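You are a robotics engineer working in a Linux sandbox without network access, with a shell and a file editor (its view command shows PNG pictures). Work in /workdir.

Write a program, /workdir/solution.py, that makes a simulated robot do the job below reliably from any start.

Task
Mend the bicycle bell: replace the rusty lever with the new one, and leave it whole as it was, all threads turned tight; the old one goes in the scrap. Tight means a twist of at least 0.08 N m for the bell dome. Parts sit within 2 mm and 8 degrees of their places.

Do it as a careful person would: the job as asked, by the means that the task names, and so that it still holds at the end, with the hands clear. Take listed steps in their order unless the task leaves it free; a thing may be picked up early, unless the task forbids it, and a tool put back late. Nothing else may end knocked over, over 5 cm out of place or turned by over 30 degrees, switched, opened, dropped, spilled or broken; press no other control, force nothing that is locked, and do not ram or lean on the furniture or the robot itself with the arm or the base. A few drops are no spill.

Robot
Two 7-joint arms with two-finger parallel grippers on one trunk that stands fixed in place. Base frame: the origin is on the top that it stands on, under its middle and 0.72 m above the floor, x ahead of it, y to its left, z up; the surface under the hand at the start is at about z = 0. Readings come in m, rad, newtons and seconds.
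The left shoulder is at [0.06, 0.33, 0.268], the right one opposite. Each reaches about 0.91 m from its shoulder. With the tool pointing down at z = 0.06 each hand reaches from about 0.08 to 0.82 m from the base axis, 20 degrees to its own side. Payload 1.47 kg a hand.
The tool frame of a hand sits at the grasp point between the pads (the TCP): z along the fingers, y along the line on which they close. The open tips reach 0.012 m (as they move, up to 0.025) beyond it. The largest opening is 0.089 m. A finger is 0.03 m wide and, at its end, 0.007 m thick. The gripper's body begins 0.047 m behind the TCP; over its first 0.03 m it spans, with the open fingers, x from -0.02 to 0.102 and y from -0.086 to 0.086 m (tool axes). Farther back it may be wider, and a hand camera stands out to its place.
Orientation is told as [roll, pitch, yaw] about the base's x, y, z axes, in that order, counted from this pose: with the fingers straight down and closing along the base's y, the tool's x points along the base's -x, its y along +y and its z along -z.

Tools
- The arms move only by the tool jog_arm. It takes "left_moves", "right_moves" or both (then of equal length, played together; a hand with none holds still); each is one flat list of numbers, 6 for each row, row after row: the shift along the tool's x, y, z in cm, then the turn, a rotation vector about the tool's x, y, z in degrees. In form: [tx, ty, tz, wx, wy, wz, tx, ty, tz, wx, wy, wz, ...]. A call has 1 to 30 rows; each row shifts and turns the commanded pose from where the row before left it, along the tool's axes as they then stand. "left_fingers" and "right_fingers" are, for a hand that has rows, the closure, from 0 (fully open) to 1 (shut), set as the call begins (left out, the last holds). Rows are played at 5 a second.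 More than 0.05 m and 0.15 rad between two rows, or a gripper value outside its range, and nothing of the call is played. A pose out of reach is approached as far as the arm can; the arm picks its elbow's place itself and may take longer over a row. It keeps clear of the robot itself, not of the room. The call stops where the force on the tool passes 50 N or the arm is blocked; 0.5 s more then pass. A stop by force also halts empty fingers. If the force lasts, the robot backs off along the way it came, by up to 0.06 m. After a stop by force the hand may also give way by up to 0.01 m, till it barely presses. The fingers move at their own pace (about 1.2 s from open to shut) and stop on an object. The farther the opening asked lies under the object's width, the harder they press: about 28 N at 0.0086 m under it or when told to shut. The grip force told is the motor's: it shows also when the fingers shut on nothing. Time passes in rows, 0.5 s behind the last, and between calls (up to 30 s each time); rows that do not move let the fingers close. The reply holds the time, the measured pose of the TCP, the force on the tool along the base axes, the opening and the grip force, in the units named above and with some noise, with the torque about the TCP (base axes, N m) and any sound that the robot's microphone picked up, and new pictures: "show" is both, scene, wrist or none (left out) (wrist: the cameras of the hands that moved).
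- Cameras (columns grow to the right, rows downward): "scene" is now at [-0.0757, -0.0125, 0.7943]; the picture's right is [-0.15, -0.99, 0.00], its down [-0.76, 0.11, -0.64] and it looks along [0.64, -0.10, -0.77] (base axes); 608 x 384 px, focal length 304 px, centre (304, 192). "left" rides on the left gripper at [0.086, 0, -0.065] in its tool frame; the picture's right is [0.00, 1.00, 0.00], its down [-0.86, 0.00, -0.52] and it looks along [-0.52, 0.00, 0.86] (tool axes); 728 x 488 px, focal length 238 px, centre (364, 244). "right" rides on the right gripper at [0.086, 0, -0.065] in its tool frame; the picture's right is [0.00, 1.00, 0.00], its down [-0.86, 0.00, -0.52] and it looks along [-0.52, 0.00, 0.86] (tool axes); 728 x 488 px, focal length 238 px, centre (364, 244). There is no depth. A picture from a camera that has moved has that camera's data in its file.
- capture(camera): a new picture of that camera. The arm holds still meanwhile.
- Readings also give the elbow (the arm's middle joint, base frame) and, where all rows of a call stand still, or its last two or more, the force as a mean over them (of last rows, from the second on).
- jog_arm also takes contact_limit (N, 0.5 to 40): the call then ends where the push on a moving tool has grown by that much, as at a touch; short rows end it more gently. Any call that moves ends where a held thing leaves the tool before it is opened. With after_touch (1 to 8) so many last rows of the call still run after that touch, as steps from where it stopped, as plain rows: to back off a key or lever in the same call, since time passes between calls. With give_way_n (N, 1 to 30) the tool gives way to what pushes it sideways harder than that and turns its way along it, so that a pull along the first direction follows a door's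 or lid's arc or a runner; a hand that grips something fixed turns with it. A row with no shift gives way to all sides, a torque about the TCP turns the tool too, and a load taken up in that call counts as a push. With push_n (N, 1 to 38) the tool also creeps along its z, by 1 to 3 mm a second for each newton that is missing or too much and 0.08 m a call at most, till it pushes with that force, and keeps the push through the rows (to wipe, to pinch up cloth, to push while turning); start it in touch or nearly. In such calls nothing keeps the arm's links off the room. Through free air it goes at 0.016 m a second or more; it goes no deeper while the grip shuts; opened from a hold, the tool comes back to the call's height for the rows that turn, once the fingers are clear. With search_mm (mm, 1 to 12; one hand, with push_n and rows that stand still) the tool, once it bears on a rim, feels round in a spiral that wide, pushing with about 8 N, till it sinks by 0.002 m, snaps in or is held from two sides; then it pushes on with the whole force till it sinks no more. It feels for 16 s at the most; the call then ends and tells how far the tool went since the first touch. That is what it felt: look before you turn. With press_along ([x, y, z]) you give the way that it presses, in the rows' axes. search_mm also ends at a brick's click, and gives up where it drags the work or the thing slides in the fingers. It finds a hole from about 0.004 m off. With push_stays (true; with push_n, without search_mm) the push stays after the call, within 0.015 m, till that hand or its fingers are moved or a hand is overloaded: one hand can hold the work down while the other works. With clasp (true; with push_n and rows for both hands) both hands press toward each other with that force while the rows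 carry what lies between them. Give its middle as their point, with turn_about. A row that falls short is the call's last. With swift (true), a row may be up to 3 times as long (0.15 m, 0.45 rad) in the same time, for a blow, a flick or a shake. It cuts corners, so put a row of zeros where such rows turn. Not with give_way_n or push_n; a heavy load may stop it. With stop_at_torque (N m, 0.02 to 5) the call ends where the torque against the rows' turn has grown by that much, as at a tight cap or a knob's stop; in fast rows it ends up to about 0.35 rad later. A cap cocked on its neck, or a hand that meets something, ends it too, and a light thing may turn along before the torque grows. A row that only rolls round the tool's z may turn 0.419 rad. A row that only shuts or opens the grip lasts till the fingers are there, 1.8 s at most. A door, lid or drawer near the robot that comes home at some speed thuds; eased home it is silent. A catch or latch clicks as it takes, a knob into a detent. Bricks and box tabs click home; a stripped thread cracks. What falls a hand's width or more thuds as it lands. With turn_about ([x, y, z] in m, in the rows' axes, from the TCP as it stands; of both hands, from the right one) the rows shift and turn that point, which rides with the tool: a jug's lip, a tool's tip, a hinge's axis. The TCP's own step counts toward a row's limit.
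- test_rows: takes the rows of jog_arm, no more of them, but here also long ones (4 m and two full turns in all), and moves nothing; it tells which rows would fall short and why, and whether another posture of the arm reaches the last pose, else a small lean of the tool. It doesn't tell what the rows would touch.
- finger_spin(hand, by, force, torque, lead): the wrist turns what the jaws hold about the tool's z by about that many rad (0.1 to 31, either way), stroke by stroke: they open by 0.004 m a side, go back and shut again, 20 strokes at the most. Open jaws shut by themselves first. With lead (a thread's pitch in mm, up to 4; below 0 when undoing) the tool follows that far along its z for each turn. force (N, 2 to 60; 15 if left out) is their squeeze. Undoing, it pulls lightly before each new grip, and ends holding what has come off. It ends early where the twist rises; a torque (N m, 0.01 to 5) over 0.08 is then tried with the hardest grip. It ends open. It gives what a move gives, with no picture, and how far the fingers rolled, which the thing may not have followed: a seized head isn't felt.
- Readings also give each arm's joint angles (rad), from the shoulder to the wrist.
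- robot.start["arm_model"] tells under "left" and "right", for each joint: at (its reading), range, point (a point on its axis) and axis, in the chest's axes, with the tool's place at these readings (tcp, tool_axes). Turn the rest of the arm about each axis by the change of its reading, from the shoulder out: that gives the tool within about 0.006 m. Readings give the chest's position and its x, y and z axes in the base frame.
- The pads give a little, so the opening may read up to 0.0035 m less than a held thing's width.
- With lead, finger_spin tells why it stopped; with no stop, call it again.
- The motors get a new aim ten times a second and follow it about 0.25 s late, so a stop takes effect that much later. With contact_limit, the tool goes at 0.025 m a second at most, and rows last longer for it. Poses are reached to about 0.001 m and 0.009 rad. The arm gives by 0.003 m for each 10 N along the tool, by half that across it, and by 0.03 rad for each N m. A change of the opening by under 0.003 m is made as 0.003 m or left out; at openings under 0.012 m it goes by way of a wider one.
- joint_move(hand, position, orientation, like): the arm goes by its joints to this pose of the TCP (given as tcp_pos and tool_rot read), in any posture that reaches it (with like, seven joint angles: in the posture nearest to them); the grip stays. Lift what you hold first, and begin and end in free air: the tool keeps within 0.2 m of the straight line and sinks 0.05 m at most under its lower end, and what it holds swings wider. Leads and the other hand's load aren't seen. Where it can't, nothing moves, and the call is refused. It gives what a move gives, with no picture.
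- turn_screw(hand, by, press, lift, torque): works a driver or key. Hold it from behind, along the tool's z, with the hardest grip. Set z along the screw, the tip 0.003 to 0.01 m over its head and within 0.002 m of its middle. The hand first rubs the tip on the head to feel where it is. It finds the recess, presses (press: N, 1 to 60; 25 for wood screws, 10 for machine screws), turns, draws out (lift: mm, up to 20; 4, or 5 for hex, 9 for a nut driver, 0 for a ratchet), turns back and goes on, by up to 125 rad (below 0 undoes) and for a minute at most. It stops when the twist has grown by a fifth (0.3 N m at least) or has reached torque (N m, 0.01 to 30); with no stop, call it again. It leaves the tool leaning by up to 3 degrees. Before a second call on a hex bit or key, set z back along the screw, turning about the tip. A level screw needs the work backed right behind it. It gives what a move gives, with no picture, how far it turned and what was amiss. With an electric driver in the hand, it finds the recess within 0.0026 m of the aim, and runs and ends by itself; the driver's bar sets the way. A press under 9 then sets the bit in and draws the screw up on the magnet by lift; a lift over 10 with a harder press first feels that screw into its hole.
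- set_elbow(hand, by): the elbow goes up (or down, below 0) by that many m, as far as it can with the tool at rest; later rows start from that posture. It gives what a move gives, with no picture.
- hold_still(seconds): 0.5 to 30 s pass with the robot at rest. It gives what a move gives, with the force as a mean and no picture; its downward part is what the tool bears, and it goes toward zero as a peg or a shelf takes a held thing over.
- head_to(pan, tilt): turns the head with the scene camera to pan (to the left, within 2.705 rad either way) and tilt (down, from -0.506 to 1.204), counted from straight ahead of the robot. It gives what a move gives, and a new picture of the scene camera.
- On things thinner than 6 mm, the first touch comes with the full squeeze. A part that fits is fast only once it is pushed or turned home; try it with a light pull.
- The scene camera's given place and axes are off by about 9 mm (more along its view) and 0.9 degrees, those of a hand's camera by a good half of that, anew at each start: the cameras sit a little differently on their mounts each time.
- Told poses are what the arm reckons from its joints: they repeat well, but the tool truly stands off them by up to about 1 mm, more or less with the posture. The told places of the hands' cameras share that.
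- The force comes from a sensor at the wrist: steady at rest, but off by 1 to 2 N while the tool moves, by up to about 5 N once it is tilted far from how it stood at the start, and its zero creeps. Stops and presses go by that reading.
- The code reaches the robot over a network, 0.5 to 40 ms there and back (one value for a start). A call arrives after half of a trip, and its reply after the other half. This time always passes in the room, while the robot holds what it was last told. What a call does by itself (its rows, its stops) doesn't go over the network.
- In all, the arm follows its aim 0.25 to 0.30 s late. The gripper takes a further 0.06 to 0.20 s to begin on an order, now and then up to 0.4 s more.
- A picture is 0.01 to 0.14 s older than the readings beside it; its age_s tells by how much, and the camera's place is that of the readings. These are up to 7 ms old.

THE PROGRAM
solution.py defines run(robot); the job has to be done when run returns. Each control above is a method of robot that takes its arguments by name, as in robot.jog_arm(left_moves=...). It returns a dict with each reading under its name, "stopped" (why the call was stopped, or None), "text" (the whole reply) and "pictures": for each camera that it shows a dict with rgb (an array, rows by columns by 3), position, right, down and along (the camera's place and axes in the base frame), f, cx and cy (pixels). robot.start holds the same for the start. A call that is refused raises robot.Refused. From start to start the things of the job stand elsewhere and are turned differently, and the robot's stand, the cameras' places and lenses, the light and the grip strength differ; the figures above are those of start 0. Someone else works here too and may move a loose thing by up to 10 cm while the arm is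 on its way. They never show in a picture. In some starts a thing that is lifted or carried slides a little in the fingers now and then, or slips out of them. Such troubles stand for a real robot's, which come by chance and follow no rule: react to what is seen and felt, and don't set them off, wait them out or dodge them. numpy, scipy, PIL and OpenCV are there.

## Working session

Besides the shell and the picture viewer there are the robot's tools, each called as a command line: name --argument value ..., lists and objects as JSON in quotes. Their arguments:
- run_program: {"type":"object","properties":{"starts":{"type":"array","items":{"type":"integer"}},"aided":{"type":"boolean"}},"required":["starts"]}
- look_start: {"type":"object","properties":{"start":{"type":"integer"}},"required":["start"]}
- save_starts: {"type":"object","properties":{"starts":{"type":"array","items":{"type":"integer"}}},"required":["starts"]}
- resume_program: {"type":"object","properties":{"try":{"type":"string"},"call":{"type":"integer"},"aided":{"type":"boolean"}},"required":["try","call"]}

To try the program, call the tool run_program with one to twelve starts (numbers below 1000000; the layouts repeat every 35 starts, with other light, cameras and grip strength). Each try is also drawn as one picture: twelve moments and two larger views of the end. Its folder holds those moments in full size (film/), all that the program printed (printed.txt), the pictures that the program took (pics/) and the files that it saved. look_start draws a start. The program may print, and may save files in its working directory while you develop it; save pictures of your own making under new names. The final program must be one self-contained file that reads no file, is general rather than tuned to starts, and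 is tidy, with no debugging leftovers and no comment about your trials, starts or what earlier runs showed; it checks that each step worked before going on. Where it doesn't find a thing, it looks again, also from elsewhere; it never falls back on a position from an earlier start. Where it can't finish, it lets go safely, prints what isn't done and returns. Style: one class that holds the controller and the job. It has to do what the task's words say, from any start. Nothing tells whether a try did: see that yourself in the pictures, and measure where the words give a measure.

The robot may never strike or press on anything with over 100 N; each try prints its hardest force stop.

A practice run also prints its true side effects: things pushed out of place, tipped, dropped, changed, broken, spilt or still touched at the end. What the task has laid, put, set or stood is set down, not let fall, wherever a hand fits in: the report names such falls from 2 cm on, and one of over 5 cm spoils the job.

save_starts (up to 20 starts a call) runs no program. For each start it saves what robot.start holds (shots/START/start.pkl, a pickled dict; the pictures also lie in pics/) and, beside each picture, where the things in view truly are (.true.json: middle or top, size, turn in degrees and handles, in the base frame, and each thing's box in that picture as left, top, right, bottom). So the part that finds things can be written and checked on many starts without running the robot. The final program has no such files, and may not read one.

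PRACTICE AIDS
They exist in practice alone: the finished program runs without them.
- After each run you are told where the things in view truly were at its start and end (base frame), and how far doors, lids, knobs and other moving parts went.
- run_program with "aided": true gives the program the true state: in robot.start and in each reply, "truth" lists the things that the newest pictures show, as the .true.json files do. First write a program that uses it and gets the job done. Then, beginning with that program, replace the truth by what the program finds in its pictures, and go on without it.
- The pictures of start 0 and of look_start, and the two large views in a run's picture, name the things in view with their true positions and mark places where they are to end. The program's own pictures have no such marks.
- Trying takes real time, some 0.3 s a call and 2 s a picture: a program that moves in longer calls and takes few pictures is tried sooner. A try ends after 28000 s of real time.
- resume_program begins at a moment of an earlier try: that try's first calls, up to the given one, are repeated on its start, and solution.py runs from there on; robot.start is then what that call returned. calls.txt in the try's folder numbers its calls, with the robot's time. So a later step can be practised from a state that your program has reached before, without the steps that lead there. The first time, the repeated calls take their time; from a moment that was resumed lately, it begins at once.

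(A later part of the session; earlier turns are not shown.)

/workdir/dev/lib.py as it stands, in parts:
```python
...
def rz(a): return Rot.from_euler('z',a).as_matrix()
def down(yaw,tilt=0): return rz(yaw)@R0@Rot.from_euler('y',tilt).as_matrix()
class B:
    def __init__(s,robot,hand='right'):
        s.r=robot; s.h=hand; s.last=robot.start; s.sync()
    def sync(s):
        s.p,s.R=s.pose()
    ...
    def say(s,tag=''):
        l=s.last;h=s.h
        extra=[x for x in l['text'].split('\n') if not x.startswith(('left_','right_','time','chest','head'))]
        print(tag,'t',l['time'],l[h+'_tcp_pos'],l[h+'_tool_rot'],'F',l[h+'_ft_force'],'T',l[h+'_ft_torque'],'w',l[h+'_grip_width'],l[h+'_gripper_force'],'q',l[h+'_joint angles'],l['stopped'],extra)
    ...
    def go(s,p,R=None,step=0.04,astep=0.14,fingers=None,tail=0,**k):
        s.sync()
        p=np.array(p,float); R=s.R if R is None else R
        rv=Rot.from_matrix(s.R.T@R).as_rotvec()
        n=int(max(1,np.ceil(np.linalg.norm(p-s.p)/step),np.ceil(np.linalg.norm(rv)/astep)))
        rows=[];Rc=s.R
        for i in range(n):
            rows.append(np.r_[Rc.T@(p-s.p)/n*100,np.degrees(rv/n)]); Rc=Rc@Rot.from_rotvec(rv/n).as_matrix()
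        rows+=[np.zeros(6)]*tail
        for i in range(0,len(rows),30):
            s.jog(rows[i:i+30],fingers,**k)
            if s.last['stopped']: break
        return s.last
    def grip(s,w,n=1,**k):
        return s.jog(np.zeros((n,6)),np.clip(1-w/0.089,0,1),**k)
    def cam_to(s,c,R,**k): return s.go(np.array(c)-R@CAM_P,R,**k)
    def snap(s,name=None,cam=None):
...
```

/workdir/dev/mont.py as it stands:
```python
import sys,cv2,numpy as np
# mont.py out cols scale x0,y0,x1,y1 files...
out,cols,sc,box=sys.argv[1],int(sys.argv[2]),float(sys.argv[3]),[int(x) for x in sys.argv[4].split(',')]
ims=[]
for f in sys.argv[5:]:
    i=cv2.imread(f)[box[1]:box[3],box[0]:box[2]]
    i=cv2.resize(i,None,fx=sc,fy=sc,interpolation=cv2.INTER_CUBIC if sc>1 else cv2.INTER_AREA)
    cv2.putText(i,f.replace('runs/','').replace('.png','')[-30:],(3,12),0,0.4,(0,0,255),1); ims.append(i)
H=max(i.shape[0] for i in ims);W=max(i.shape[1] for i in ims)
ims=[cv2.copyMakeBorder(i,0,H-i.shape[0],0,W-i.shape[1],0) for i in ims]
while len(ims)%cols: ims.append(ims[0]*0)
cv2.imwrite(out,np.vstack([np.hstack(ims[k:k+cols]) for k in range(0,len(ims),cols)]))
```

```bash
cd /workdir/runs/005_start0; cut -c1-135 printed.txt | head -15; python3 -c "
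import cv2,numpy as np
I=[cv2.resize(cv2.rotate(cv2.imread(f'{i}.png')[0:330,184:544],cv2.ROTATE_180),None,fx=2,fy=2,interpolation=cv2.INTER_CUBIC) for i in ('side0','side1','lside0','lside1')]
cv2.imwrite('../../view/a.png',np.vstack([np.hstack(I[:2]),np.hstack(I[2:])]))"
```

```text
 t 0.0 [0.3794, -0.2655, 0.3233] [0.002, -0.002, -0.002] F [0.0, 0.0, 0.0] T [0.0, 0.0, 0.0] w 0.0887 0.0 q [1.262, -0.787, -0.717, 2.2
touch 0.089 t 7.6 [0.4197, -0.2601, 0.0126] [0.0, -0.002, -0.002] F [-0.2, -0.3, 0.2] T [0.04, -0.04, 0.0] w 0.0887 0.0 q [2.053, -0.44
   hold t 8.6 [0.4196, -0.2601, 0.0126] [0.0, -0.002, -0.002] F [0.0, 0.1, 0.2] T [0.02, -0.02, -0.01] w 0.0887 0.4 q [2.053, -0.443, -
touch 0.07 t 13.2 [0.4199, -0.2594, 0.0191] [0.002, 0.004, -0.002] F [-0.2, 0.1, 0.3] T [-0.04, -0.01, 0.0] w 0.07 0.0 q [2.011, -0.438
   hold t 14.2 [0.4199, -0.2594, 0.0191] [0.0, 0.004, -0.002] F [-0.2, 0.2, 0.5] T [-0.05, -0.04, 0.0] w 0.07 0.5 q [2.012, -0.438, -1.
touch 0.058 t 18.6 [0.4198, -0.2606, 0.0219] [0.0, -0.003, -0.002] F [-0.1, -0.3, 0.5] T [0.03, -0.02, 0.0] w 0.058 0.1 q [1.988, -0.43
   hold t 19.6 [0.4197, -0.2605, 0.0219] [0.0, -0.003, -0.002] F [0.0, -0.1, 0.2] T [0.03, -0.04, -0.01] w 0.058 0.3 q [1.988, -0.429, 
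touch 0.04 t 23.7 [0.4206, -0.2599, 0.0246] [0.002, 0.003, -0.002] F [0.0, -0.3, 0.9] T [0.04, 0.0, 0.0] w 0.04 0.1 q [1.976, -0.438, -
   hold t 24.7 [0.4206, -0.2599, 0.0246] [0.002, 0.003, -0.002] F [0.0, -0.1, 0.8] T [0.05, 0.0, 0.0] w 0.04 0.2 q [1.976, -0.438, -1.8
touch 0.02 t 28.7 [0.4204, -0.2603, 0.0257] [0.0, -0.005, 0.007] F [0.2, -0.4, 0.7] T [0.04, -0.01, 0.0] w 0.02 0.1 q [1.96, -0.433, -1
   hold t 29.7 [0.4202, -0.2602, 0.0257] [0.0, -0.005, 0.007] F [0.0, -0.2, 0.7] T [0.04, -0.04, 0.0] w 0.02 0.1 q [1.96, -0.431, -1.87
touch 0.008 t 33.5 [0.4201, -0.2603, 0.0255] [0.002, 0.004, -0.002] F [-0.6, -0.3, 0.2] T [0.04, -0.05, -0.01] w 0.0079 0.0 q [1.962, -
   hold t 34.5 [0.4201, -0.2603, 0.0255] [0.002, 0.004, -0.002] F [-0.3, -0.3, 0.2] T [0.02, -0.01, -0.01] w 0.0079 0.0 q [1.962, -0.44
touch 0.0 t 38.6 [0.4201, -0.2594, 0.0246] [-0.004, 0.0, -0.002] F [0.2, -0.1, 0.3] T [0.05, -0.02, 0.0] w 0.0 22.6 q [1.97, -0.438, -1
   hold t 39.6 [0.42, -0.2595, 0.0246] [-0.004, 0.0, -0.002] F [0.2, -0.2, 0.3] T [0.04, -0.01, -0.01] w 0.0 22.5 q [1.97, -0.438, -1.8
```

View /workdir/view/a.png

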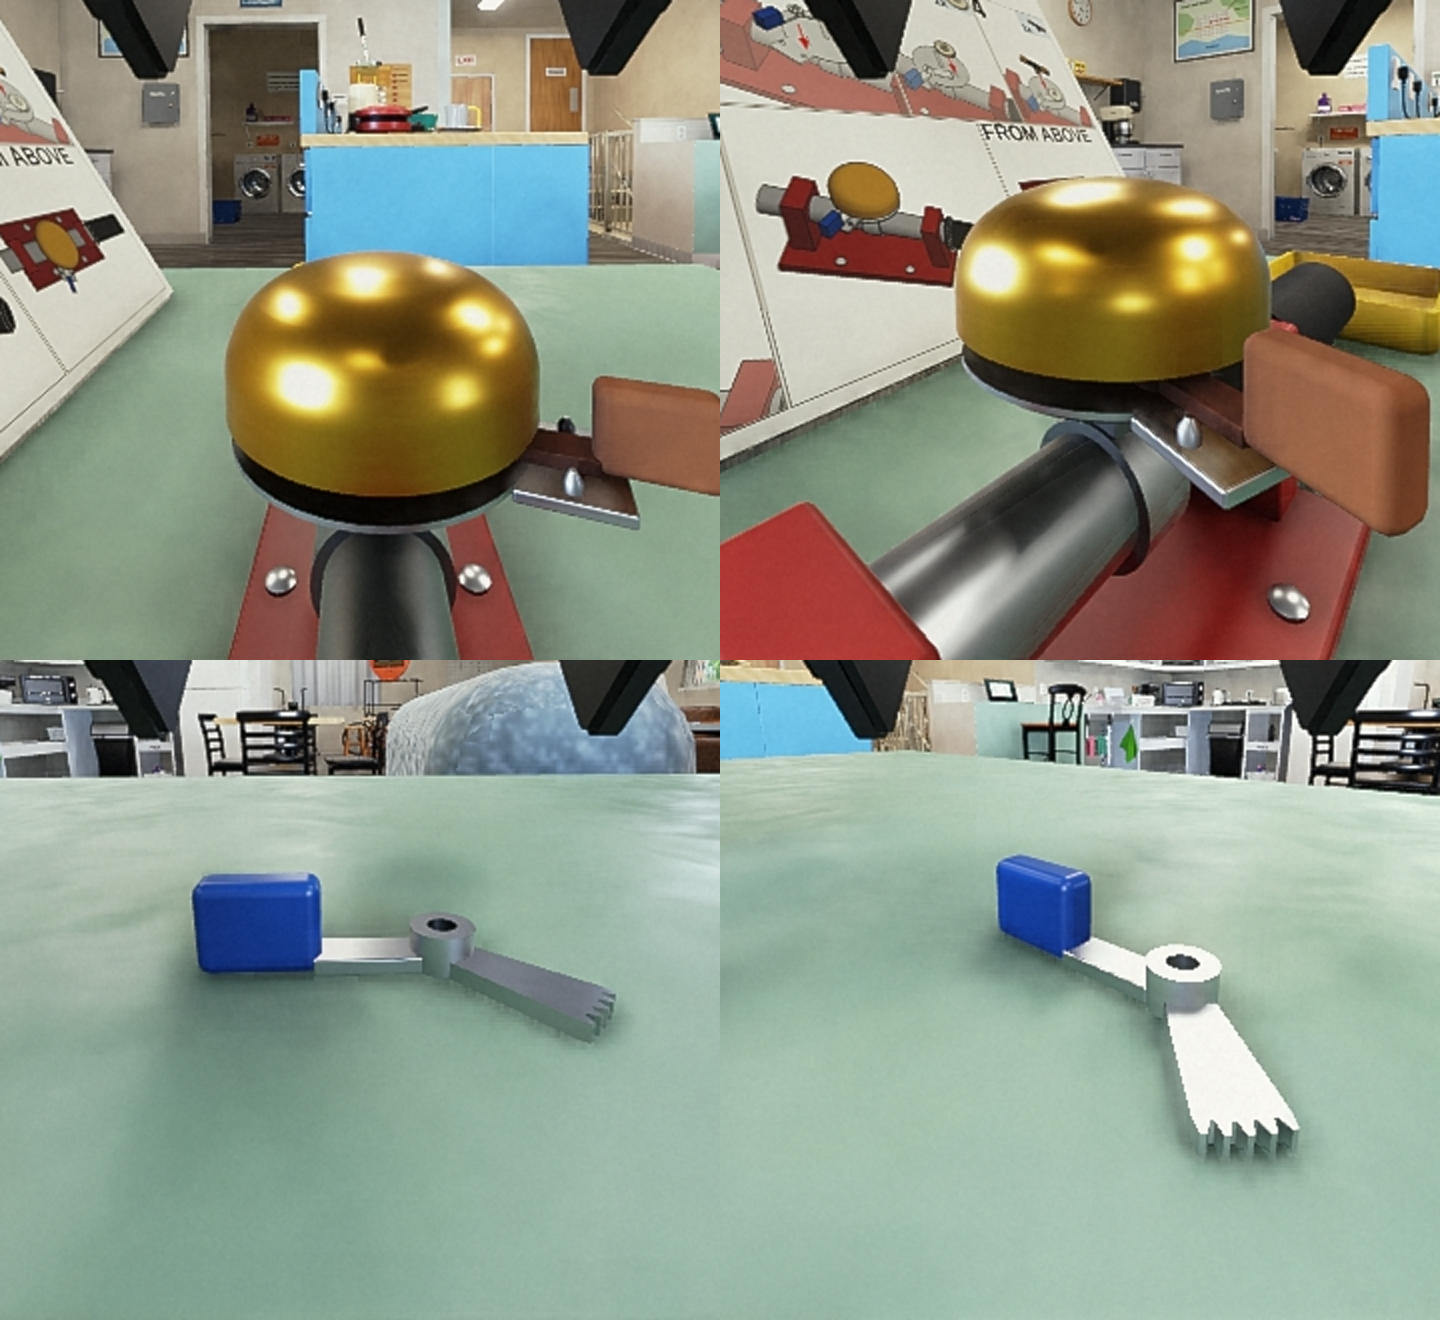

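```bash
cd /workdir
python3 - <<'E'
s=open('dev/lib.py').read()
s=s.replace("""        s.sync()
        p=np.array(p,float)""","""        p=np.array(p,float)""")
s=s.replace("""            if s.last['stopped']: break
        return s.last""","""            if s.last['stopped']: break
        if s.last['stopped'] or 'out of reach' in s.last['text'] or 'push_n' in k: s.sync()
        else: s.p,s.R=p,R
        return s.last""")
open('dev/lib.py','w').write(s)
E
cat > dev/e1.py <<'E'
def run(robot):
    b=B(robot); b.say()
    l=B(robot,'left'); l.go([0.25,0.4,0.38])
    b.go([0.55,-0.07,0.2],down(0)); b.say()
    for i in range(3):
        b.go([0.55,-0.07,0.14],down(0)); b.say('down')
        b.go([0.55,-0.07,0.16],down(0)); b.say('up')
    for i in range(6):
        b.go(b.p+[0.0002,0,0]); b.say('dx')
    for i in range(6):
        b.go(b.p-[0.0002,0,0]); b.say('-dx')
    b.go([0.55,-0.07,0.14],down(-1.92)); b.say()
    b.go([0.55,-0.07,0.1035],fingers=0.25); b.say(); b.snap('pre')
    b.last=robot.finger_spin(hand='right',by=-31,force=25,lead=-1.0); b.say('spin'); b.sync(); b.snap('post'); print(b.truth)
    print(b.last.keys())
E
cat dev/lib.py dev/e1.py > solution.py
```

```text
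(no output)
```

run_program --starts '[0]' --aided true

```text
start 0: the program ran to its end; ended at 60 s after 25 calls; force stops 0; side effects: bikebell dome is still touched; picture: runs/006_start0/film.png
truly, at the start (base frame, m): new lever middle [0.392, -0.171, 0.007], turned 112.0 degrees; bell dome middle [0.55, -0.07, 0.084], turned 0.0 degrees; rusty lever middle [0.544, -0.098, 0.073], turned 0.0 degrees; bikebell scrap top [0.81, -0.06, 0.004], turned 0.0 degrees; leaflet middle [0.628, 0.165, 0.133], turned 5.0 degrees
truly, at the end (base frame, m): new lever middle [0.392, -0.171, 0.007], turned 112.0 degrees; bell dome middle [0.55, -0.07, 0.084], turned -83.0 degrees; rusty lever middle [0.544, -0.098, 0.073], turned 0.0 degrees; bikebell scrap top [0.81, -0.06, 0.004], turned 0.0 degrees; leaflet middle [0.628, 0.165, 0.133], turned 5.0 degrees; scrap middle [0.81, -0.06, 0.012], turned 0.0 degrees; leaflet middle [0.45, 0.551, 0.133], turned 180.0 degrees
q [1.267, 0.52, -0.925, 1.775, 0.466, 1.082, -2.964] None ["right joints allow a turn about the tool's z of: [6.283, -0.175]"]
-dx t 18.8 [0.5499, -0.0701, 0.1599] [-0.002, 0.0, 0.002] F [0.0, -0.2, -0.4] T [0.04, 0.0, -0.01] w 0.0887 0.1 q [1.267, 0.52, -0.925, 1.775, 0.466, 1.082, -2.964] None ["right joints allow a turn about the tool's z of: [6.283, -0.175]"]
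 t 22.1 [0.5496, -0.0696, 0.14] [0.0, 0.004, -1.924] F [-0.1, -0.5, -0.3] T [0.08, -0.03, 0.0] w 0.0887 0.1 q [1.457, 0.784, -1.236, 1.773, 0.805, 1.19, -1.239] None ["right joints allow a turn about the tool's z of: [4.538, -2.094]"]
 t 23.4 [0.5496, -0.0706, 0.1037] [0.0, 0.004, -1.924] F [0.1, -0.2, 0.2] T [0.04, 0.01, -0.01] w 0.0668 0.1 q [1.426, 0.817, -1.169, 1.805, 0.845, 1.119, -1.264] None ["right joints allow a turn about the tool's z of: [4.538, -2.094]"]
spin t 59.6 [0.5504, -0.0697, 0.1222] [0.004, -0.002, 2.999] F [0.0, -0.3, 0.2] T [0.05, 0.02, -0.01] w 0.0 22.1 q [1.244, 0.581, -0.888, 1.808, 0.524, 1.011, 0.288] the grip shut on nothing ['fingers rolled: -4.887', 'strokes: 3', 'stopped: the grip shut on nothing']
[{'name': 'new lever', 'centre': [0.392, -0.171, 0.007], 'size': [0.038, 0.049, 0.014], 'yaw': 112.0, 'tilt': 0, 'foot_top_z': [0.0, 0.014]}, {'name': 'bell dome', 'centre': [0.55, -0.07, 0.084], 'size': [0.058, 0.058, 0.026], 'yaw': -83.0, 'tilt': 0, 'foot_top_z': [0.072, 0.097]}, {'name': 'rusty lever', 'centre': [0.544, -0.098, 0.073], 'size': [0.038, 0.049, 0.014], 'yaw': 0.0, 'tilt': 0, 'foot_top_z': [0.066, 0.08]}, {'name': 'bikebell scrap', 'top': [0.81, -0.06, 0.004], 'size': [0.104, 0.094], 'yaw': 0.0}, {'name': 'leaflet', 'centre': [0.628, 0.165, 0.133], 'size': [0.42, 0.193, 0.265], 'yaw': 5.0, 'tilt': 0, 'foot_top_z': [0.0, 0.265]}, {'name': 'scrap', 'centre': [0.81, -0.06, 0.012], 'size': [0.11, 0.1, 0.024], 'yaw': 0.0, 'tilt': 0, 'foot_top_z': [0.0, 0.024]}, {'name': 'leaflet', 'centre': [0.45, 0.551, 0.133], 'size': [0.42, 0.193, 0.265], 'yaw': 180.0, 'tilt': 0, 'foot_top_z': [0.0, 0.265]}]
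dict_keys(['stopped', 'text', 'time', 'left_tcp_pos', 'left_tool_rot', 'left_ft_force', 'left_mean force', 'left_ft_torque', 'left_grip_width', 'left_gripper_force', 'left_joint angles', 'left_elbow', 'right_tcp_pos', 'right_tool_rot', 'right_ft_force', 'right_mean force', 'right_ft_torque', 'right_grip_width', 'right_gripper_force', 'right_joint angles', 'right_elbow', 'chest position', 'chest axes', 'head pan, tilt', 'fingers rolled', 'strokes', 'truth', 'pictures'])
```

```bash
cd /workdir/runs/006_start0; cut -c1-70 printed.txt | head -21; python3 ../../dev/mont.py ../../view/a.png 2 1 0,0,728,488 pre.png post.png; cat calls.txt | tail -3 | cut -c1-200
```

```text
 t 0.0 [0.3794, -0.2655, 0.3233] [0.002, -0.002, -0.002] F [0.0, 0.0, 
 t 5.4 [0.5499, -0.0706, 0.1993] [0.0, -0.002, -0.002] F [0.0, -0.1, -
down t 6.4 [0.5496, -0.07, 0.1398] [0.0, 0.0, 0.0] F [-0.1, 0.0, 0.3] 
up t 7.2 [0.5501, -0.07, 0.1598] [0.0, 0.0, 0.002] F [0.1, 0.0, -0.3] 
down t 7.9 [0.5501, -0.0706, 0.1402] [-0.002, 0.0, 0.0] F [0.0, 0.2, -
up t 8.6 [0.5496, -0.0704, 0.1595] [0.0, 0.0, 0.002] F [-0.4, -0.3, -0
down t 9.3 [0.5501, -0.0703, 0.1404] [-0.002, 0.0, 0.0] F [0.3, -0.2, 
up t 10.1 [0.5494, -0.0707, 0.1596] [-0.002, 0.0, 0.002] F [-0.2, 0.2,
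dx t 10.8 [0.55, -0.0701, 0.1598] [-0.002, 0.0, 0.0] F [-0.3, -0.2, -0
dx t 11.5 [0.5499, -0.0701, 0.16] [-0.002, 0.0, 0.0] F [-0.2, -0.2, 0.
dx t 12.2 [0.55, -0.0701, 0.16] [-0.002, 0.0, 0.0] F [-0.2, -0.2, -0.1
dx t 13.0 [0.5508, -0.0701, 0.1598] [-0.002, 0.0, 0.002] F [-0.2, -0.1
dx t 13.7 [0.5508, -0.0702, 0.1598] [-0.002, 0.0, 0.002] F [-0.2, -0.2
dx t 14.4 [0.5508, -0.0702, 0.1599] [-0.002, 0.0, 0.0] F [-0.3, -0.2, 
-dx t 15.2 [0.5508, -0.0702, 0.1598] [-0.002, 0.0, 0.0] F [-0.2, -0.4,
-dx t 15.9 [0.5508, -0.0702, 0.1598] [-0.002, 0.0, 0.0] F [-0.3, -0.5,
-dx t 16.6 [0.5508, -0.0702, 0.1598] [-0.002, 0.0, 0.002] F [-0.2, -0.
-dx t 17.3 [0.5499, -0.0702, 0.1599] [-0.002, 0.0, 0.0] F [0.0, -0.4, 
-dx t 18.1 [0.5499, -0.0701, 0.1599] [-0.002, 0.0, 0.0] F [-0.2, -0.4,
-dx t 18.8 [0.5499, -0.0701, 0.1599] [-0.002, 0.0, 0.002] F [0.0, -0.2
 t 22.1 [0.5496, -0.0696, 0.14] [0.0, 0.004, -1.924] F [-0.1, -0.5, -0
23 23.4 s capture
24 59.6 s finger_spin
25 59.6 s capture
```

View /workdir/view/a.png

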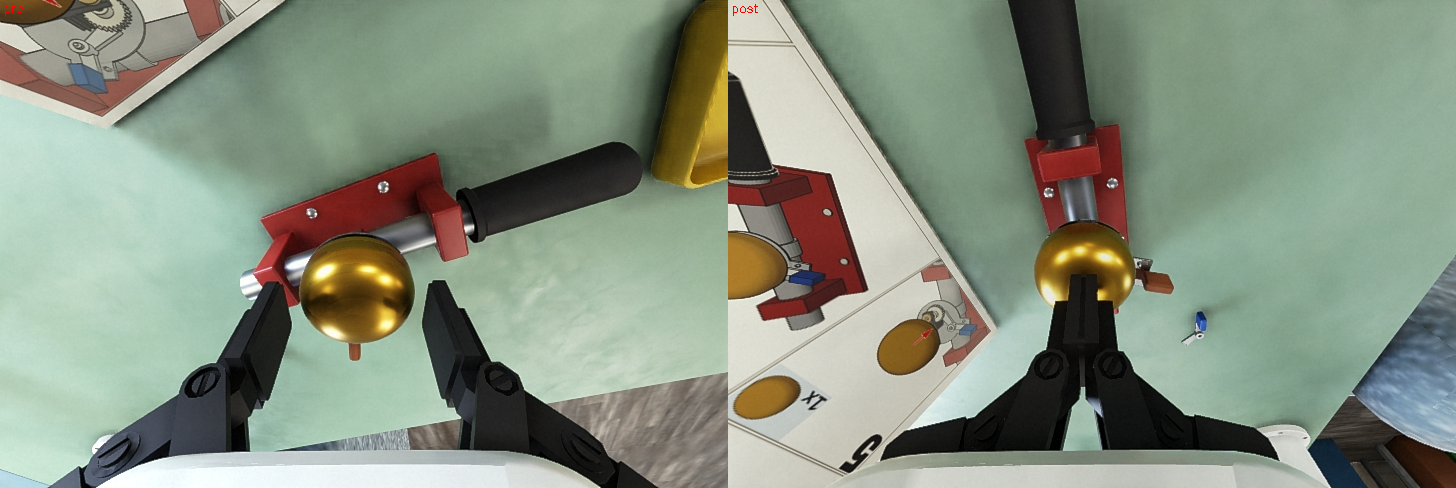

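```bash
cd /workdir
cat > dev/ba.py <<'E'
import glob,json,cv2,numpy as np,itertools,sys,pickle
from scipy.optimize import least_squares
from scipy.spatial.transform import Rotation as Rot
fs=sorted(sum([glob.glob(f'{d}/pics/*_right.png') for d in sys.argv[1:]],[]))
V=[];sift=cv2.SIFT_create(1500,contrastThreshold=0.02)
for f in fs:
    try: j=json.load(open(f[:-4]+'.json'))
    except: continue
    g=cv2.imread(f,0); m=np.full(g.shape,255,np.uint8); m[270:,:280]=0; m[270:,440:]=0; m[440:]=0
    k,d=sift.detectAndCompute(g,m)
    p=np.array(j['position']);R=np.array([j['right'],j['down'],j['along']]).T
    if d is None or any(np.linalg.norm(p-v[2])<0.003 and np.abs(R-v[3]).max()<0.02 for v in V): continue
    V.append((np.array([x.pt for x in k])-0.25,d,p,R))
print(len(V))
bf=cv2.BFMatcher();M=[]
for a,b in itertools.combinations(range(len(V)),2):
    if len(V[a][0])<3 or len(V[b][0])<3: continue
    for m,n in bf.knnMatch(V[a][1],V[b][1],k=2):
        if m.distance<0.7*n.distance: M.append((a,b,*V[a][0][m.queryIdx],*V[b][0][m.trainIdx]))
M=np.array(M);P=np.array([v[2] for v in V]);RR=np.array([v[3] for v in V])
def res(x,M):
    dR=Rot.from_rotvec(x[3:6]).as_matrix();o=[]
    for i,uv in((M[:,0].astype(int),M[:,2:4]),(M[:,1].astype(int),M[:,4:6])):
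        n=(uv-[363.5+x[7],243.5+x[8]])/(237.5+x[6]); n=n*(1+x[9]*(n**2).sum(1,keepdims=True))
        d=np.einsum('nij,nj->ni',RR[i]@dR,np.c_[n,np.ones(len(n))]); d/=np.linalg.norm(d,axis=1,keepdims=True)
        o.append((P[i]+RR[i]@x[:3],d))
    b=o[1][0]-o[0][0]; b/=np.linalg.norm(b,axis=1,keepdims=True)
    e=(np.cross(o[0][1],o[1][1])*b).sum(1)
    return 237*e/np.sqrt((np.cross(b,o[0][1])**2).sum(1)+(np.cross(b,o[1][1])**2).sum(1))
for free in ([0,1,2,3,4,5],list(range(10))):
    x=np.zeros(10)
    def full(y): z=np.zeros(10); z[free]=y; return z
    for th in (12,5,2,1.5):
        K=M[np.abs(res(x,M))<th]
        x=full(least_squares(lambda y:res(full(y),K),x[free],loss='cauchy',f_scale=th/4,x_scale='jac').x)
    print(len(M),len(K),np.median(np.abs(res(x,K))),'t mm',x[:3]*1000,'r deg',np.degrees(x[3:6]),x[6:])
E
python3 dev/ba.py runs/003_start0 runs/005_start0 runs/006_start0
```

```text
18
2291 1323 0.1550926304418965 t mm [ 4.05539892  2.34840468 -1.60686887] r deg [0.45750862 0.08852567 0.38233599] [0. 0. 0. 0.]
2291 1326 0.15437288745611488 t mm [ 4.08598925  2.36219134 -1.21037231] r deg [0.32490617 0.01221554 0.42704006] [-8.51792741e-01 -2.12755617e-01  5.82529370e-01  1.14375903e-04]
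```

```bash
cd /workdir
cat > dev/e1.py <<'E'
def run(robot):
    b=B(robot); b.say()
    l=B(robot,'left'); l.go([0.25,0.4,0.38])
    b.go([0.55,-0.07,0.2],down(-1.0))
    y0=np.radians(-111); A=np.radians(45)
    b.go([0.55,-0.07,0.14],down(y0-A),fingers=0.22); b.say()
    z=0.096
    b.go([0.55,-0.07,z]); b.say(); b.snap('pre')
    for k in range(30):
        b.grip(0.05); b.say('grip')
        if k==0:
            for i in range(10):
                b.go(b.p,down(y0-A+(i+1)*0.05),tail=3); b.say('  first')
        b.go([0.55,-0.07,z+0.0002],down(y0+A),astep=0.3); b.say('turn')
        b.go([0.55,-0.07,z+0.002],tail=3); b.say('pull'); print(b.last['right_mean force'],[t for t in b.last['truth'] if 'dome' in t['name']])
        if b.last['right_mean force'][2]>-1.5: break
        b.go([0.55,-0.07,z+0.0002])
        b.grip(0.068)
        b.go([0.55,-0.07,z],down(y0-A),astep=0.4)
    print('strokes',k+1)
    b.go([0.55,-0.07,z+0.03],step=0.003,contact_limit=6); b.say('lift'); b.snap('lift'); print(b.truth)
E
cat dev/lib.py dev/e1.py > solution.py
```

```text
(no output)
```

run_program --starts '[0]' --aided true

```text
start 0: the program ran to its end; ended at 120 s after 86 calls; force stops 0; side effects: bikebell dome is still touched; picture: runs/007_start0/film.png
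truly, at the start (base frame, m): new lever middle [0.392, -0.171, 0.007], turned 112.0 degrees; bell dome middle [0.55, -0.07, 0.084], turned 0.0 degrees; rusty lever middle [0.544, -0.098, 0.073], turned 0.0 degrees; bikebell scrap top [0.81, -0.06, 0.004], turned 0.0 degrees; leaflet middle [0.628, 0.165, 0.133], turned 5.0 degrees
truly, at the end (base frame, m): new lever middle [0.392, -0.171, 0.007], turned 112.0 degrees; bell dome middle [0.549, -0.07, 0.115], turned 9.0 degrees; rusty lever middle [0.544, -0.098, 0.073], turned 0.0 degrees; bikebell scrap top [0.81, -0.06, 0.004], turned 0.0 degrees; leaflet middle [0.628, 0.165, 0.133], turned 5.0 degrees; scrap middle [0.81, -0.06, 0.012], turned 0.0 degrees; leaflet middle [0.45, 0.551, 0.133], turned 180.0 degrees
's z of: [5.236, -1.396]"]
pull t 109.2 [0.5507, -0.0699, 0.0931] [0.002, -0.002, -1.15] F [4.3, 0.0, -2.3] T [0.04, -0.29, 0.0] w 0.056 16.3 q [1.241, 0.635, -0.878, 1.833, 0.59, 0.956, -1.887] None ["right joints allow a turn about the tool's z of: [5.236, -1.396]"]
[4.61, 0.21, -2.13] [{'name': 'bell dome', 'centre': [0.55, -0.07, 0.086], 'size': [0.058, 0.058, 0.026], 'yaw': -81.0, 'tilt': 0, 'foot_top_z': [0.073, 0.099]}]
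grip t 114.2 [0.5498, -0.0696, 0.0923] [0.002, 0.002, -2.723] F [0.2, -0.6, 0.1] T [0.05, 0.0, -0.02] w 0.056 16.0 q [1.407, 0.815, -1.127, 1.812, 0.836, 1.082, -0.454] None ["right joints allow a turn about the tool's z of: [3.665, -2.967]"]
turn t 115.9 [0.5504, -0.0702, 0.0926] [0.002, -0.004, -1.148] F [2.9, -0.8, -0.1] T [-0.01, -0.09, -0.01] w 0.056 16.8 q [1.246, 0.637, -0.883, 1.836, 0.595, 0.955, -1.892] None ["right joints allow a turn about the tool's z of: [5.236, -1.396]"]
pull t 117.2 [0.5504, -0.0701, 0.0936] [0.002, -0.002, -1.146] F [3.5, -0.3, -0.6] T [0.02, -0.02, -0.02] w 0.056 16.8 q [1.244, 0.635, -0.883, 1.834, 0.592, 0.958, -1.894] None ["right joints allow a turn about the tool's z of: [5.236, -1.396]"]
[3.48, -0.39, -0.54] [{'name': 'bell dome', 'centre': [0.55, -0.07, 0.087], 'size': [0.058, 0.058, 0.026], 'yaw': 9.0, 'tilt': 0, 'foot_top_z': [0.074, 0.1]}]
strokes 12
lift t 119.8 [0.5492, -0.0695, 0.1219] [-0.002, 0.0, -1.15] F [0.1, -0.4, -0.6] T [0.06, 0.02, -0.02] w 0.056 16.1 q [1.264, 0.586, -0.911, 1.815, 0.541, 1.012, -1.857] None ["right joints allow a turn about the tool's z of: [5.236, -1.396]"]
[{'name': 'new lever', 'centre': [0.392, -0.171, 0.007], 'size': [0.038, 0.049, 0.014], 'yaw': 112.0, 'tilt': 0, 'foot_top_z': [0.0, 0.014]}, {'name': 'bell dome', 'centre': [0.549, -0.07, 0.115], 'size': [0.058, 0.058, 0.026], 'yaw': 9.0, 'tilt': 0, 'foot_top_z': [0.103, 0.128]}, {'name': 'rusty lever', 'centre': [0.544, -0.098, 0.073], 'size': [0.038, 0.049, 0.014], 'yaw': 0.0, 'tilt': 0, 'foot_top_z': [0.066, 0.08]}, {'name': 'bikebell scrap', 'top': [0.81, -0.06, 0.004], 'size': [0.104, 0.094], 'yaw': 0.0}, {'name': 'leaflet', 'centre': [0.628, 0.165, 0.133], 'size': [0.42, 0.193, 0.265], 'yaw': 5.0, 'tilt': 0, 'foot_top_z': [0.0, 0.265]},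 {'name': 'scrap', 'centre': [0.81, -0.06, 0.012], 'size': [0.11, 0.1, 0.024], 'yaw': 0.0, 'tilt': 0, 'foot_top_z': [0.0, 0.024]}, {'name': 'leaflet', 'centre': [0.45, 0.551, 0.133], 'size': [0.42, 0.193, 0.265], 'yaw': 180.0, 'tilt': 0, 'foot_top_z': [0.0, 0.265]}]
```

```bash
cd /workdir/runs/007_start0; sed -e 's/ q \[[^]]*\]//' -e 's/"right joints allow[^"]*"//' -e "s/'size': \[[^]]*\],//g" printed.txt | cut -c1-700; tail -2 calls.txt
```

```text
 t 0.0 [0.3794, -0.2655, 0.3233] [0.002, -0.002, -0.002] F [0.0, 0.0, 0.0] T [0.0, 0.0, 0.0] w 0.0887 0.0 None []
 t 9.9 [0.5496, -0.0695, 0.1399] [-0.003, 0.0, -2.721] F [0.0, -0.4, 0.3] T [0.06, 0.0, 0.0] w 0.0688 0.0 None []
 t 11.0 [0.5493, -0.07, 0.0961] [-0.003, 0.0, -2.721] F [-0.1, 0.2, 0.0] T [-0.03, -0.02, 0.01] w 0.0688 0.1 None []
grip t 12.9 [0.5492, -0.0699, 0.0962] [-0.003, 0.0, -2.721] F [0.1, 0.2, -0.1] T [-0.02, 0.03, 0.0] w 0.0576 22.3 None []
  first t 14.2 [0.5493, -0.0699, 0.0962] [-0.003, 0.0, -2.677] F [-1.3, -2.1, 0.4] T [-0.02, -0.04, -0.15] w 0.0576 22.0 None []
  first t 15.5 [0.5493, -0.0699, 0.0962] [-0.004, -0.002, -2.63] F [-1.2, -3.5, 0.8] T [0.07, -0.03, -0.16] w 0.0576 21.6 None []
  first t 16.9 [0.5494, -0.07, 0.0962] [-0.004, -0.004, -2.576] F [-0.9, -3.2, 0.5] T [0.06, -0.02, -0.13] w 0.0576 21.9 None []
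  first t 18.2 [0.5495, -0.07, 0.0962] [-0.003, -0.004, -2.527] F [-1.4, -2.4, 0.3] T [-0.02, -0.02, -0.11] w 0.0576 22.1 None []
  first t 19.5 [0.5495, -0.0701, 0.0962] [-0.003, -0.001, -2.473] F [-1.5, -3.2, 0.8] T [0.04, 0.03, -0.1] w 0.0576 22.1 None []
  first t 20.8 [0.5496, -0.0701, 0.0962] [-0.003, -0.003, -2.426] F [-1.8, -2.8, 0.8] T [-0.01, -0.04, -0.08] w 0.0576 21.8 None []
  first t 22.2 [0.5496, -0.0701, 0.0962] [-0.003, -0.004, -2.372] F [-1.0, -3.2, 0.7] T [0.01, 0.08, 0.0] w 0.0576 21.7 None []
  first t 23.5 [0.5497, -0.0701, 0.0962] [-0.004, -0.005, -2.326] F [-1.4, -3.1, 0.7] T [0.03, 0.0, -0.05] w 0.0576 22.2 None []
  first t 24.8 [0.5498, -0.0701, 0.0962] [-0.002, -0.007, -2.271] F [-1.2, -3.0, 0.2] T [0.0, 0.01, -0.03] w 0.0576 21.6 None []
  first t 26.1 [0.5498, -0.0702, 0.0962] [-0.003, -0.003, -2.223] F [-0.7, -3.3, 0.4] T [-0.02, 0.01, -0.01] w 0.0576 22.0 None []
turn t 27.5 [0.551, -0.0704, 0.0965] [0.0, -0.005, -1.152] F [1.3, -2.5, 0.0] T [-0.1, -0.03, -0.01] w 0.0576 22.1 None []
pull t 28.8 [0.551, -0.0704, 0.0965] [0.0, -0.005, -1.152] F [3.3, -2.2, -3.8] T [-0.04, -0.04, -0.01] w 0.0576 21.8 None []
[3.16, -2.14, -3.66] [{'name': 'bell dome', 'centre': [0.55, -0.07, 0.084],  'yaw': 90.0, 'tilt': 0, 'foot_top_z': [0.071, 0.097]}]
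grip t 33.6 [0.5497, -0.07, 0.0967] [-0.002, -0.001, -2.721] F [-1.2, -0.2, 2.5] T [-0.04, -0.02, -0.01] w 0.0576 21.5 None []
turn t 35.3 [0.5508, -0.0701, 0.0973] [0.002, -0.005, -1.147] F [1.5, -2.1, 2.3] T [-0.02, -0.01, -0.02] w 0.0576 21.8 None []
pull t 36.7 [0.5508, -0.0701, 0.0973] [0.002, -0.005, -1.147] F [3.2, -1.4, -1.8] T [-0.03, -0.07, -0.03] w 0.0576 21.9 None []
[3.24, -1.5, -1.7] [{'name': 'bell dome', 'centre': [0.55, -0.07, 0.084],  'yaw': -179.0, 'tilt': 0, 'foot_top_z': [0.071, 0.097]}]
grip t 41.4 [0.5496, -0.0699, 0.0954] [0.0, 0.002, -2.725] F [-0.2, -0.1, 0.0] T [0.01, -0.04, -0.01] w 0.0576 21.4 None []
turn t 43.2 [0.5507, -0.0704, 0.0958] [0.002, 0.002, -1.147] F [2.2, -2.3, -0.1] T [-0.02, -0.06, -0.02] w 0.0576 22.3 None []
pull t 44.5 [0.5507, -0.0704, 0.0958] [0.002, 0.002, -1.147] F [3.9, -1.7, -3.8] T [0.02, -0.12, -0.02] w 0.0576 21.4 None []
[3.66, -1.87, -3.44] [{'name': 'bell dome', 'centre': [0.55, -0.07, 0.084],  'yaw': -89.0, 'tilt': 0, 'foot_top_z': [0.072, 0.097]}]
grip t 49.3 [0.5497, -0.0699, 0.0953] [-0.002, 0.0, -2.726] F [-0.2, 0.0, -0.1] T [0.02, -0.02, -0.01] w 0.0576 21.6 None []
turn t 51.0 [0.5508, -0.0703, 0.0955] [0.002, -0.002, -1.148] F [1.6, -2.1, -0.2] T [-0.03, -0.05, -0.02] w 0.0576 21.5 None []
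pull t 52.4 [0.5508, -0.0703, 0.0955] [0.002, -0.002, -1.148] F [2.8, -1.8, -1.9] T [-0.01, -0.05, -0.02] w 0.0576 22.1 None []
[2.76, -1.72, -1.97] [{'name': 'bell dome', 'centre': [0.55, -0.07, 0.084],  'yaw': 2.0, 'tilt': 0, 'foot_top_z': [0.072, 0.097]}]
grip t 57.4 [0.5496, -0.0696, 0.0953] [0.0, 0.002, -2.723] F [-0.3, -0.6, 0.3] T [0.08, -0.04, -0.01] w 0.0572 22.0 None []
turn t 59.3 [0.5507, -0.0703, 0.0955] [0.004, -0.003, -1.15] F [1.2, -2.5, 2.5] T [0.0, 0.02, -0.02] w 0.0572 21.9 None []
pull t 60.6 [0.5507, -0.0703, 0.0955] [0.002, -0.003, -1.15] F [3.5, -1.6, -1.9] T [0.01, -0.05, -0.03] w 0.0572 21.7 None []
[3.6, -1.7, -1.9] [{'name': 'bell dome', 'centre': [0.55, -0.07, 0.085],  'yaw': 92.0, 'tilt': 0, 'foot_top_z': [0.072, 0.097]}]
grip t 65.7 [0.5495, -0.0699, 0.0948] [0.002, 0.002, -2.717] F [-0.2, -0.5, 0.2] T [0.04, -0.05, -0.01] w 0.0572 21.6 None []
turn t 68.0 [0.5509, -0.0705, 0.0952] [0.002, -0.003, -1.149] F [2.3, -2.0, -0.1] T [-0.04, 0.0, -0.03] w 0.0572 16.7 None []
pull t 69.3 [0.5509, -0.0705, 0.0953] [0.002, -0.003, -1.149] F [3.3, -1.7, -2.1] T [-0.03, -0.04, -0.03] w 0.0572 16.7 None []
[3.17, -1.68, -2.03] [{'name': 'bell dome', 'centre': [0.55, -0.07, 0.085],  'yaw': -176.0, 'tilt': 0, 'foot_top_z': [0.072, 0.098]}]
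grip t 74.1 [0.5498, -0.0697, 0.094] [-0.002, 0.004, -2.726] F [3.0, 0.1, 0.1] T [0.05, -0.01, -0.02] w 0.0572 16.6 None []
turn t 75.9 [0.5509, -0.0699, 0.0945] [0.002, -0.002, -1.147] F [3.0, 0.2, -0.1] T [-0.02, -0.01, -0.02] w 0.0569 16.4 None []
pull t 77.2 [0.5509, -0.0699, 0.0945] [0.002, -0.003, -1.145] F [4.3, 0.4, -2.1] T [0.0, -0.03, -0.02] w 0.0569 17.2 None []
[4.38, 0.49, -2.07] [{'name': 'bell dome', 'centre': [0.55, -0.07, 0.085],  'yaw': -85.0, 'tilt': 0, 'foot_top_z': [0.072, 0.098]}]
grip t 82.3 [0.5498, -0.0698, 0.0936] [0.0, 0.002, -2.722] F [-0.1, -0.1, 0.4] T [0.03, 0.0, -0.01] w 0.0569 16.6 None []
turn t 84.1 [0.5507, -0.0702, 0.0938] [0.003, -0.002, -1.145] F [2.9, 0.0, -0.2] T [0.02, -0.04, -0.03] w 0.0569 16.3 None []
pull t 85.4 [0.5507, -0.0702, 0.0938] [0.002, -0.002, -1.145] F [4.0, 0.3, -1.7] T [0.02, -0.07, -0.03] w 0.0569 16.4 None []
[4.33, 0.37, -1.87] [{'name': 'bell dome', 'centre': [0.55, -0.07, 0.085],  'yaw': 6.0, 'tilt': 0, 'foot_top_z': [0.072, 0.098]}]
grip t 90.5 [0.5496, -0.0698, 0.0932] [0.0, 0.001, -2.726] F [-0.1, 0.2, 0.1] T [-0.03, -0.02, -0.02] w 0.0569 16.7 None []
turn t 92.2 [0.5506, -0.07, 0.0934] [0.004, -0.003, -1.147] F [3.9, -0.1, 0.0] T [-0.01, -0.04, -0.01] w 0.0563 15.6 None []
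pull t 93.5 [0.5505, -0.07, 0.0935] [0.004, -0.003, -1.148] F [4.3, 0.1, -1.8] T [-0.01, -0.07, -0.03] w 0.0563 16.0 None []
[4.25, -0.02, -2.0] [{'name': 'bell dome', 'centre': [0.55, -0.07, 0.085],  'yaw': 97.0, 'tilt': 0, 'foot_top_z': [0.073, 0.098]}]
grip t 98.3 [0.5499, -0.0695, 0.0933] [-0.002, 0.002, -2.721] F [-0.2, -0.3, 0.2] T [0.04, -0.05, -0.02] w 0.056 16.1 None []
turn t 100.0 [0.5508, -0.07, 0.0935] [0.003, -0.002, -1.148] F [3.5, 0.1, 0.0] T [0.01, 0.04, -0.02] w 0.056 16.8 None []
pull t 101.4 [0.5508, -0.07, 0.0935] [0.003, -0.002, -1.148] F [4.6, 0.4, -2.0] T [0.06, 0.0, -0.01] w 0.056 16.2 None []
[4.55, 0.39, -2.01] [{'name': 'bell dome', 'centre': [0.55, -0.07, 0.086],  'yaw': -172.0, 'tilt': 0, 'foot_top_z': [0.073, 0.098]}]
grip t 106.0 [0.55, -0.0696, 0.0927] [0.0, -0.002, -2.724] F [-0.1, 0.0, -0.3] T [0.01, -0.05, -0.01] w 0.056 16.6 None []
turn t 107.8 [0.5507, -0.0699, 0.0931] [0.002, -0.002, -1.15] F [2.0, -0.4, 1.6] T [0.0, -0.26, -0.02] w 0.056 16.4 None []
pull t 109.2 [0.5507, -0.0699, 0.0931] [0.002, -0.002, -1.15] F [4.3, 0.0, -2.3] T [0.04, -0.29, 0.0] w 0.056 16.3 None []
[4.61, 0.21, -2.13] [{'name': 'bell dome', 'centre': [0.55, -0.07, 0.086],  'yaw': -81.0, 'tilt': 0, 'foot_top_z': [0.073, 0.099]}]
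grip t 114.2 [0.5498, -0.0696, 0.0923] [0.002, 0.002, -2.723] F [0.2, -0.6, 0.1] T [0.05, 0.0, -0.02] w 0.056 16.0 None []
turn t 115.9 [0.5504, -0.0702, 0.0926] [0.002, -0.004, -1.148] F [2.9, -0.8, -0.1] T [-0.01, -0.09, -0.01] w 0.056 16.8 None []
pull t 117.2 [0.5504, -0.0701, 0.0936] [0.002, -0.002, -1.146] F [3.5, -0.3, -0.6] T [0.02, -0.02, -0.02] w 0.056 16.8 None []
[3.48, -0.39, -0.54] [{'name': 'bell dome', 'centre': [0.55, -0.07, 0.087],  'yaw': 9.0, 'tilt': 0, 'foot_top_z': [0.074, 0.1]}]
strokes 12
lift t 119.8 [0.5492, -0.0695, 0.1219] [-0.002, 0.0, -1.15] F [0.1, -0.4, -0.6] T [0.06, 0.02, -0.02] w 0.056 16.1 None []
[{'name': 'new lever', 'centre': [0.392, -0.171, 0.007],  'yaw': 112.0, 'tilt': 0, 'foot_top_z': [0.0, 0.014]}, {'name': 'bell dome', 'centre': [0.549, -0.07, 0.115],  'yaw': 9.0, 'tilt': 0, 'foot_top_z': [0.103, 0.128]}, {'name': 'rusty lever', 'centre': [0.544, -0.098, 0.073],  'yaw': 0.0, 'tilt': 0, 'foot_top_z': [0.066, 0.08]}, {'name': 'bikebell scrap', 'top': [0.81, -0.06, 0.004],  'yaw': 0.0}, {'name': 'leaflet', 'centre': [0.628, 0.165, 0.133],  'yaw': 5.0, 'tilt': 0, 'foot_top_z': [0.0, 0.265]}, {'name': 'scrap', 'centre': [0.81, -0.06, 0.012],  'yaw': 0.0, 'tilt': 0, 'foot_top_z': [0.0, 0.024]}, {'name': 'leaflet', 'centre': [0.45, 0.551, 0.133],  'yaw': 180.0, 'tilt': 0, 'foot_top
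85 119.8 s jog_arm
86 119.8 s capture
```

```bash
cd /workdir
cat > dev/e1.py <<'E'
def views(b,c,tag):
    c=np.array(c)
    for i,(y,t,d,h) in enumerate([(-0.4,0,0.0,0.095),(-0.4,-0.5,0.05,0.045),(-1.2,-0.3,0.03,0.06),(-1.94,0,0.0,0.095),(-1.94,0,0.086,0.095),(-3.2,0,0.04,0.095)]):
        e=rz(y)@[1,0,0]
        b.go(b.p+[0,0,0.02])
        b.cam_to(c-e*d+[0,0,h+0.02],down(y,t)); b.cam_to(c-e*d+[0,0,h],down(y,t),tail=1); b.say(); b.snap(f'{tag}{i}')
    print(b.truth)
def run(robot):
    b=B(robot); b.say()
    b.go([0.55,-0.07,0.16],down(-1.15))
    b.go([0.55,-0.2,0.16]); b.go([0.55,-0.2,0.03]); b.go([0.55,-0.2,0.01],step=0.002,contact_limit=2); b.say('down')
    b.grip(0.089); b.go([0.55,-0.2,0.16]); 
    views(b,[0.55,-0.07,0.085],'in')
E
cat dev/lib.py dev/e1.py > solution.py
```

```text
(no output)
```

resume_program --try "007_start0" --call 86 --aided true

```text
start 0: the program ran to its end; ended at 150 s after 30 calls; force stops 0; side effects: none; picture: runs/008_start0/film.png
truly, at the start (base frame, m): new lever middle [0.392, -0.171, 0.007], turned 112.0 degrees; bell dome middle [0.55, -0.07, 0.084], turned 0.0 degrees; rusty lever middle [0.544, -0.098, 0.073], turned 0.0 degrees; bikebell scrap top [0.81, -0.06, 0.004], turned 0.0 degrees; leaflet middle [0.628, 0.165, 0.133], turned 5.0 degrees
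truly, at the end (base frame, m): new lever middle [0.392, -0.171, 0.007], turned 112.0 degrees; double gear middle [0.565, -0.073, 0.072], turned 0.0 degrees; striker middle [0.55, -0.07, 0.075], turned 0.0 degrees; bell dome middle [0.549, -0.2, 0.013], turned 9.0 degrees; rusty lever middle [0.544, -0.098, 0.073], turned 0.0 degrees; bikebell scrap top [0.81, -0.06, 0.004], turned 0.0 degrees; leaflet middle [0.628, 0.165, 0.133], turned 5.0 degrees; scrap middle [0.81, -0.06, 0.012], turned 0.0 degrees; leaflet middle [0.45, 0.551, 0.133], turned 180.0 degrees
0.698, 1.529, 0.497, 1.086, -2.649] None ["right joints allow a turn about the tool's z of: [5.934, -0.524]"]
 t 135.7 [0.6031, -0.0935, 0.1143] [0.0, -0.497, -0.402] F [-0.2, 0.0, -0.2] T [0.01, -0.03, -0.01] w 0.0887 0.1 q [1.428, 0.656, -0.993, 2.021, 0.272, 0.45, -2.347] None ["right joints allow a turn about the tool's z of: [5.934, -1.222]"]
 t 139.2 [0.576, -0.1367, 0.1083] [0.002, -0.295, -1.199] F [-0.5, -0.4, 0.1] T [0.07, -0.07, 0.03] w 0.0887 0.0 q [1.372, 0.759, -1.089, 1.843, 0.449, 0.948, -1.799] None ["right joints allow a turn about the tool's z of: [5.236, -1.571]"]
 t 142.8 [0.5196, -0.1509, 0.1148] [-0.002, -0.002, -1.944] F [-0.1, -0.4, 0.3] T [0.05, -0.01, -0.01] w 0.0887 0.0 q [1.501, 0.602, -1.25, 2.066, 0.696, 0.991, -1.314] None ["right joints allow a turn about the tool's z of: [4.712, -2.094]"]
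 t 145.8 [0.5503, -0.0702, 0.1153] [-0.002, 0.0, -1.943] F [0.0, 0.0, 0.1] T [0.0, -0.01, 0.0] w 0.0887 0.0 q [1.393, 0.742, -1.114, 1.798, 0.75, 1.098, -1.189] None ["right joints allow a turn about the tool's z of: [4.363, -2.094]"]
 t 149.8 [0.5043, -0.0682, 0.1151] [-0.005, 0.0, 3.08] F [-0.1, -0.2, 0.2] T [0.04, -0.02, 0.0] w 0.0887 0.0 q [1.662, 0.864, -1.368, 1.951, 0.942, 1.178, -0.026] None ["right joints allow a turn about the tool's z of: [3.142, -3.491]"]
[{'name': 'new lever', 'centre': [0.392, -0.171, 0.007], 'size': [0.038, 0.049, 0.014], 'yaw': 112.0, 'tilt': 0, 'foot_top_z': [0.0, 0.014]}, {'name': 'double gear', 'centre': [0.565, -0.073, 0.072], 'size': [0.019, 0.02, 0.012], 'yaw': 0.0, 'tilt': 0, 'foot_top_z': [0.066, 0.078]}, {'name': 'striker', 'centre': [0.55, -0.07, 0.075], 'size': [0.044, 0.011, 0.018], 'yaw': 0.0, 'tilt': 0, 'foot_top_z': [0.066, 0.084]}, {'name': 'bell dome', 'centre': [0.549, -0.2, 0.013], 'size': [0.058, 0.058, 0.026], 'yaw': 9.0, 'tilt': 0, 'foot_top_z': [0.0, 0.026]}, {'name': 'rusty lever', 'centre': [0.544, -0.098, 0.073], 'size': [0.038, 0.049, 0.014], 'yaw': 0.0, 'tilt': 0, 'foot_top_z': [0.066, 0.08]}, {'name': 'bikebell scrap', 'top': [0.81, -0.06, 0.004], 'size': [0.104, 0.094], 'yaw': 0.0}, {'name': 'leaflet', 'centre': [0.628, 0.165, 0.133], 'size': [0.42, 0.193, 0.265], 'yaw': 5.0, 'tilt': 0, 'foot_top_z': [0.0, 0.265]}, {'name': 'scrap', 'centre': [0.81, -0.06, 0.012], 'size': [0.11, 0.1, 0.024], 'yaw': 0.0, 'tilt': 0, 'foot_top_z': [0.0, 0.024]}, {'name': 'leaflet', 'centre': [0.45, 0.551, 0.133], 'size': [0.42, 0.193, 0.265], 'yaw': 180.0, 'tilt': 0, 'foot_top_z': [0.0, 0.265]}]
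```

```bash
cd /workdir/runs/008*; pwd; tail -1 calls.txt; python3 ../../dev/mont.py ../../view/a.png 3 2 224,0,504,320 in?.png
```

```text
/workdir/runs/008_start0
116 149.8 s capture
```

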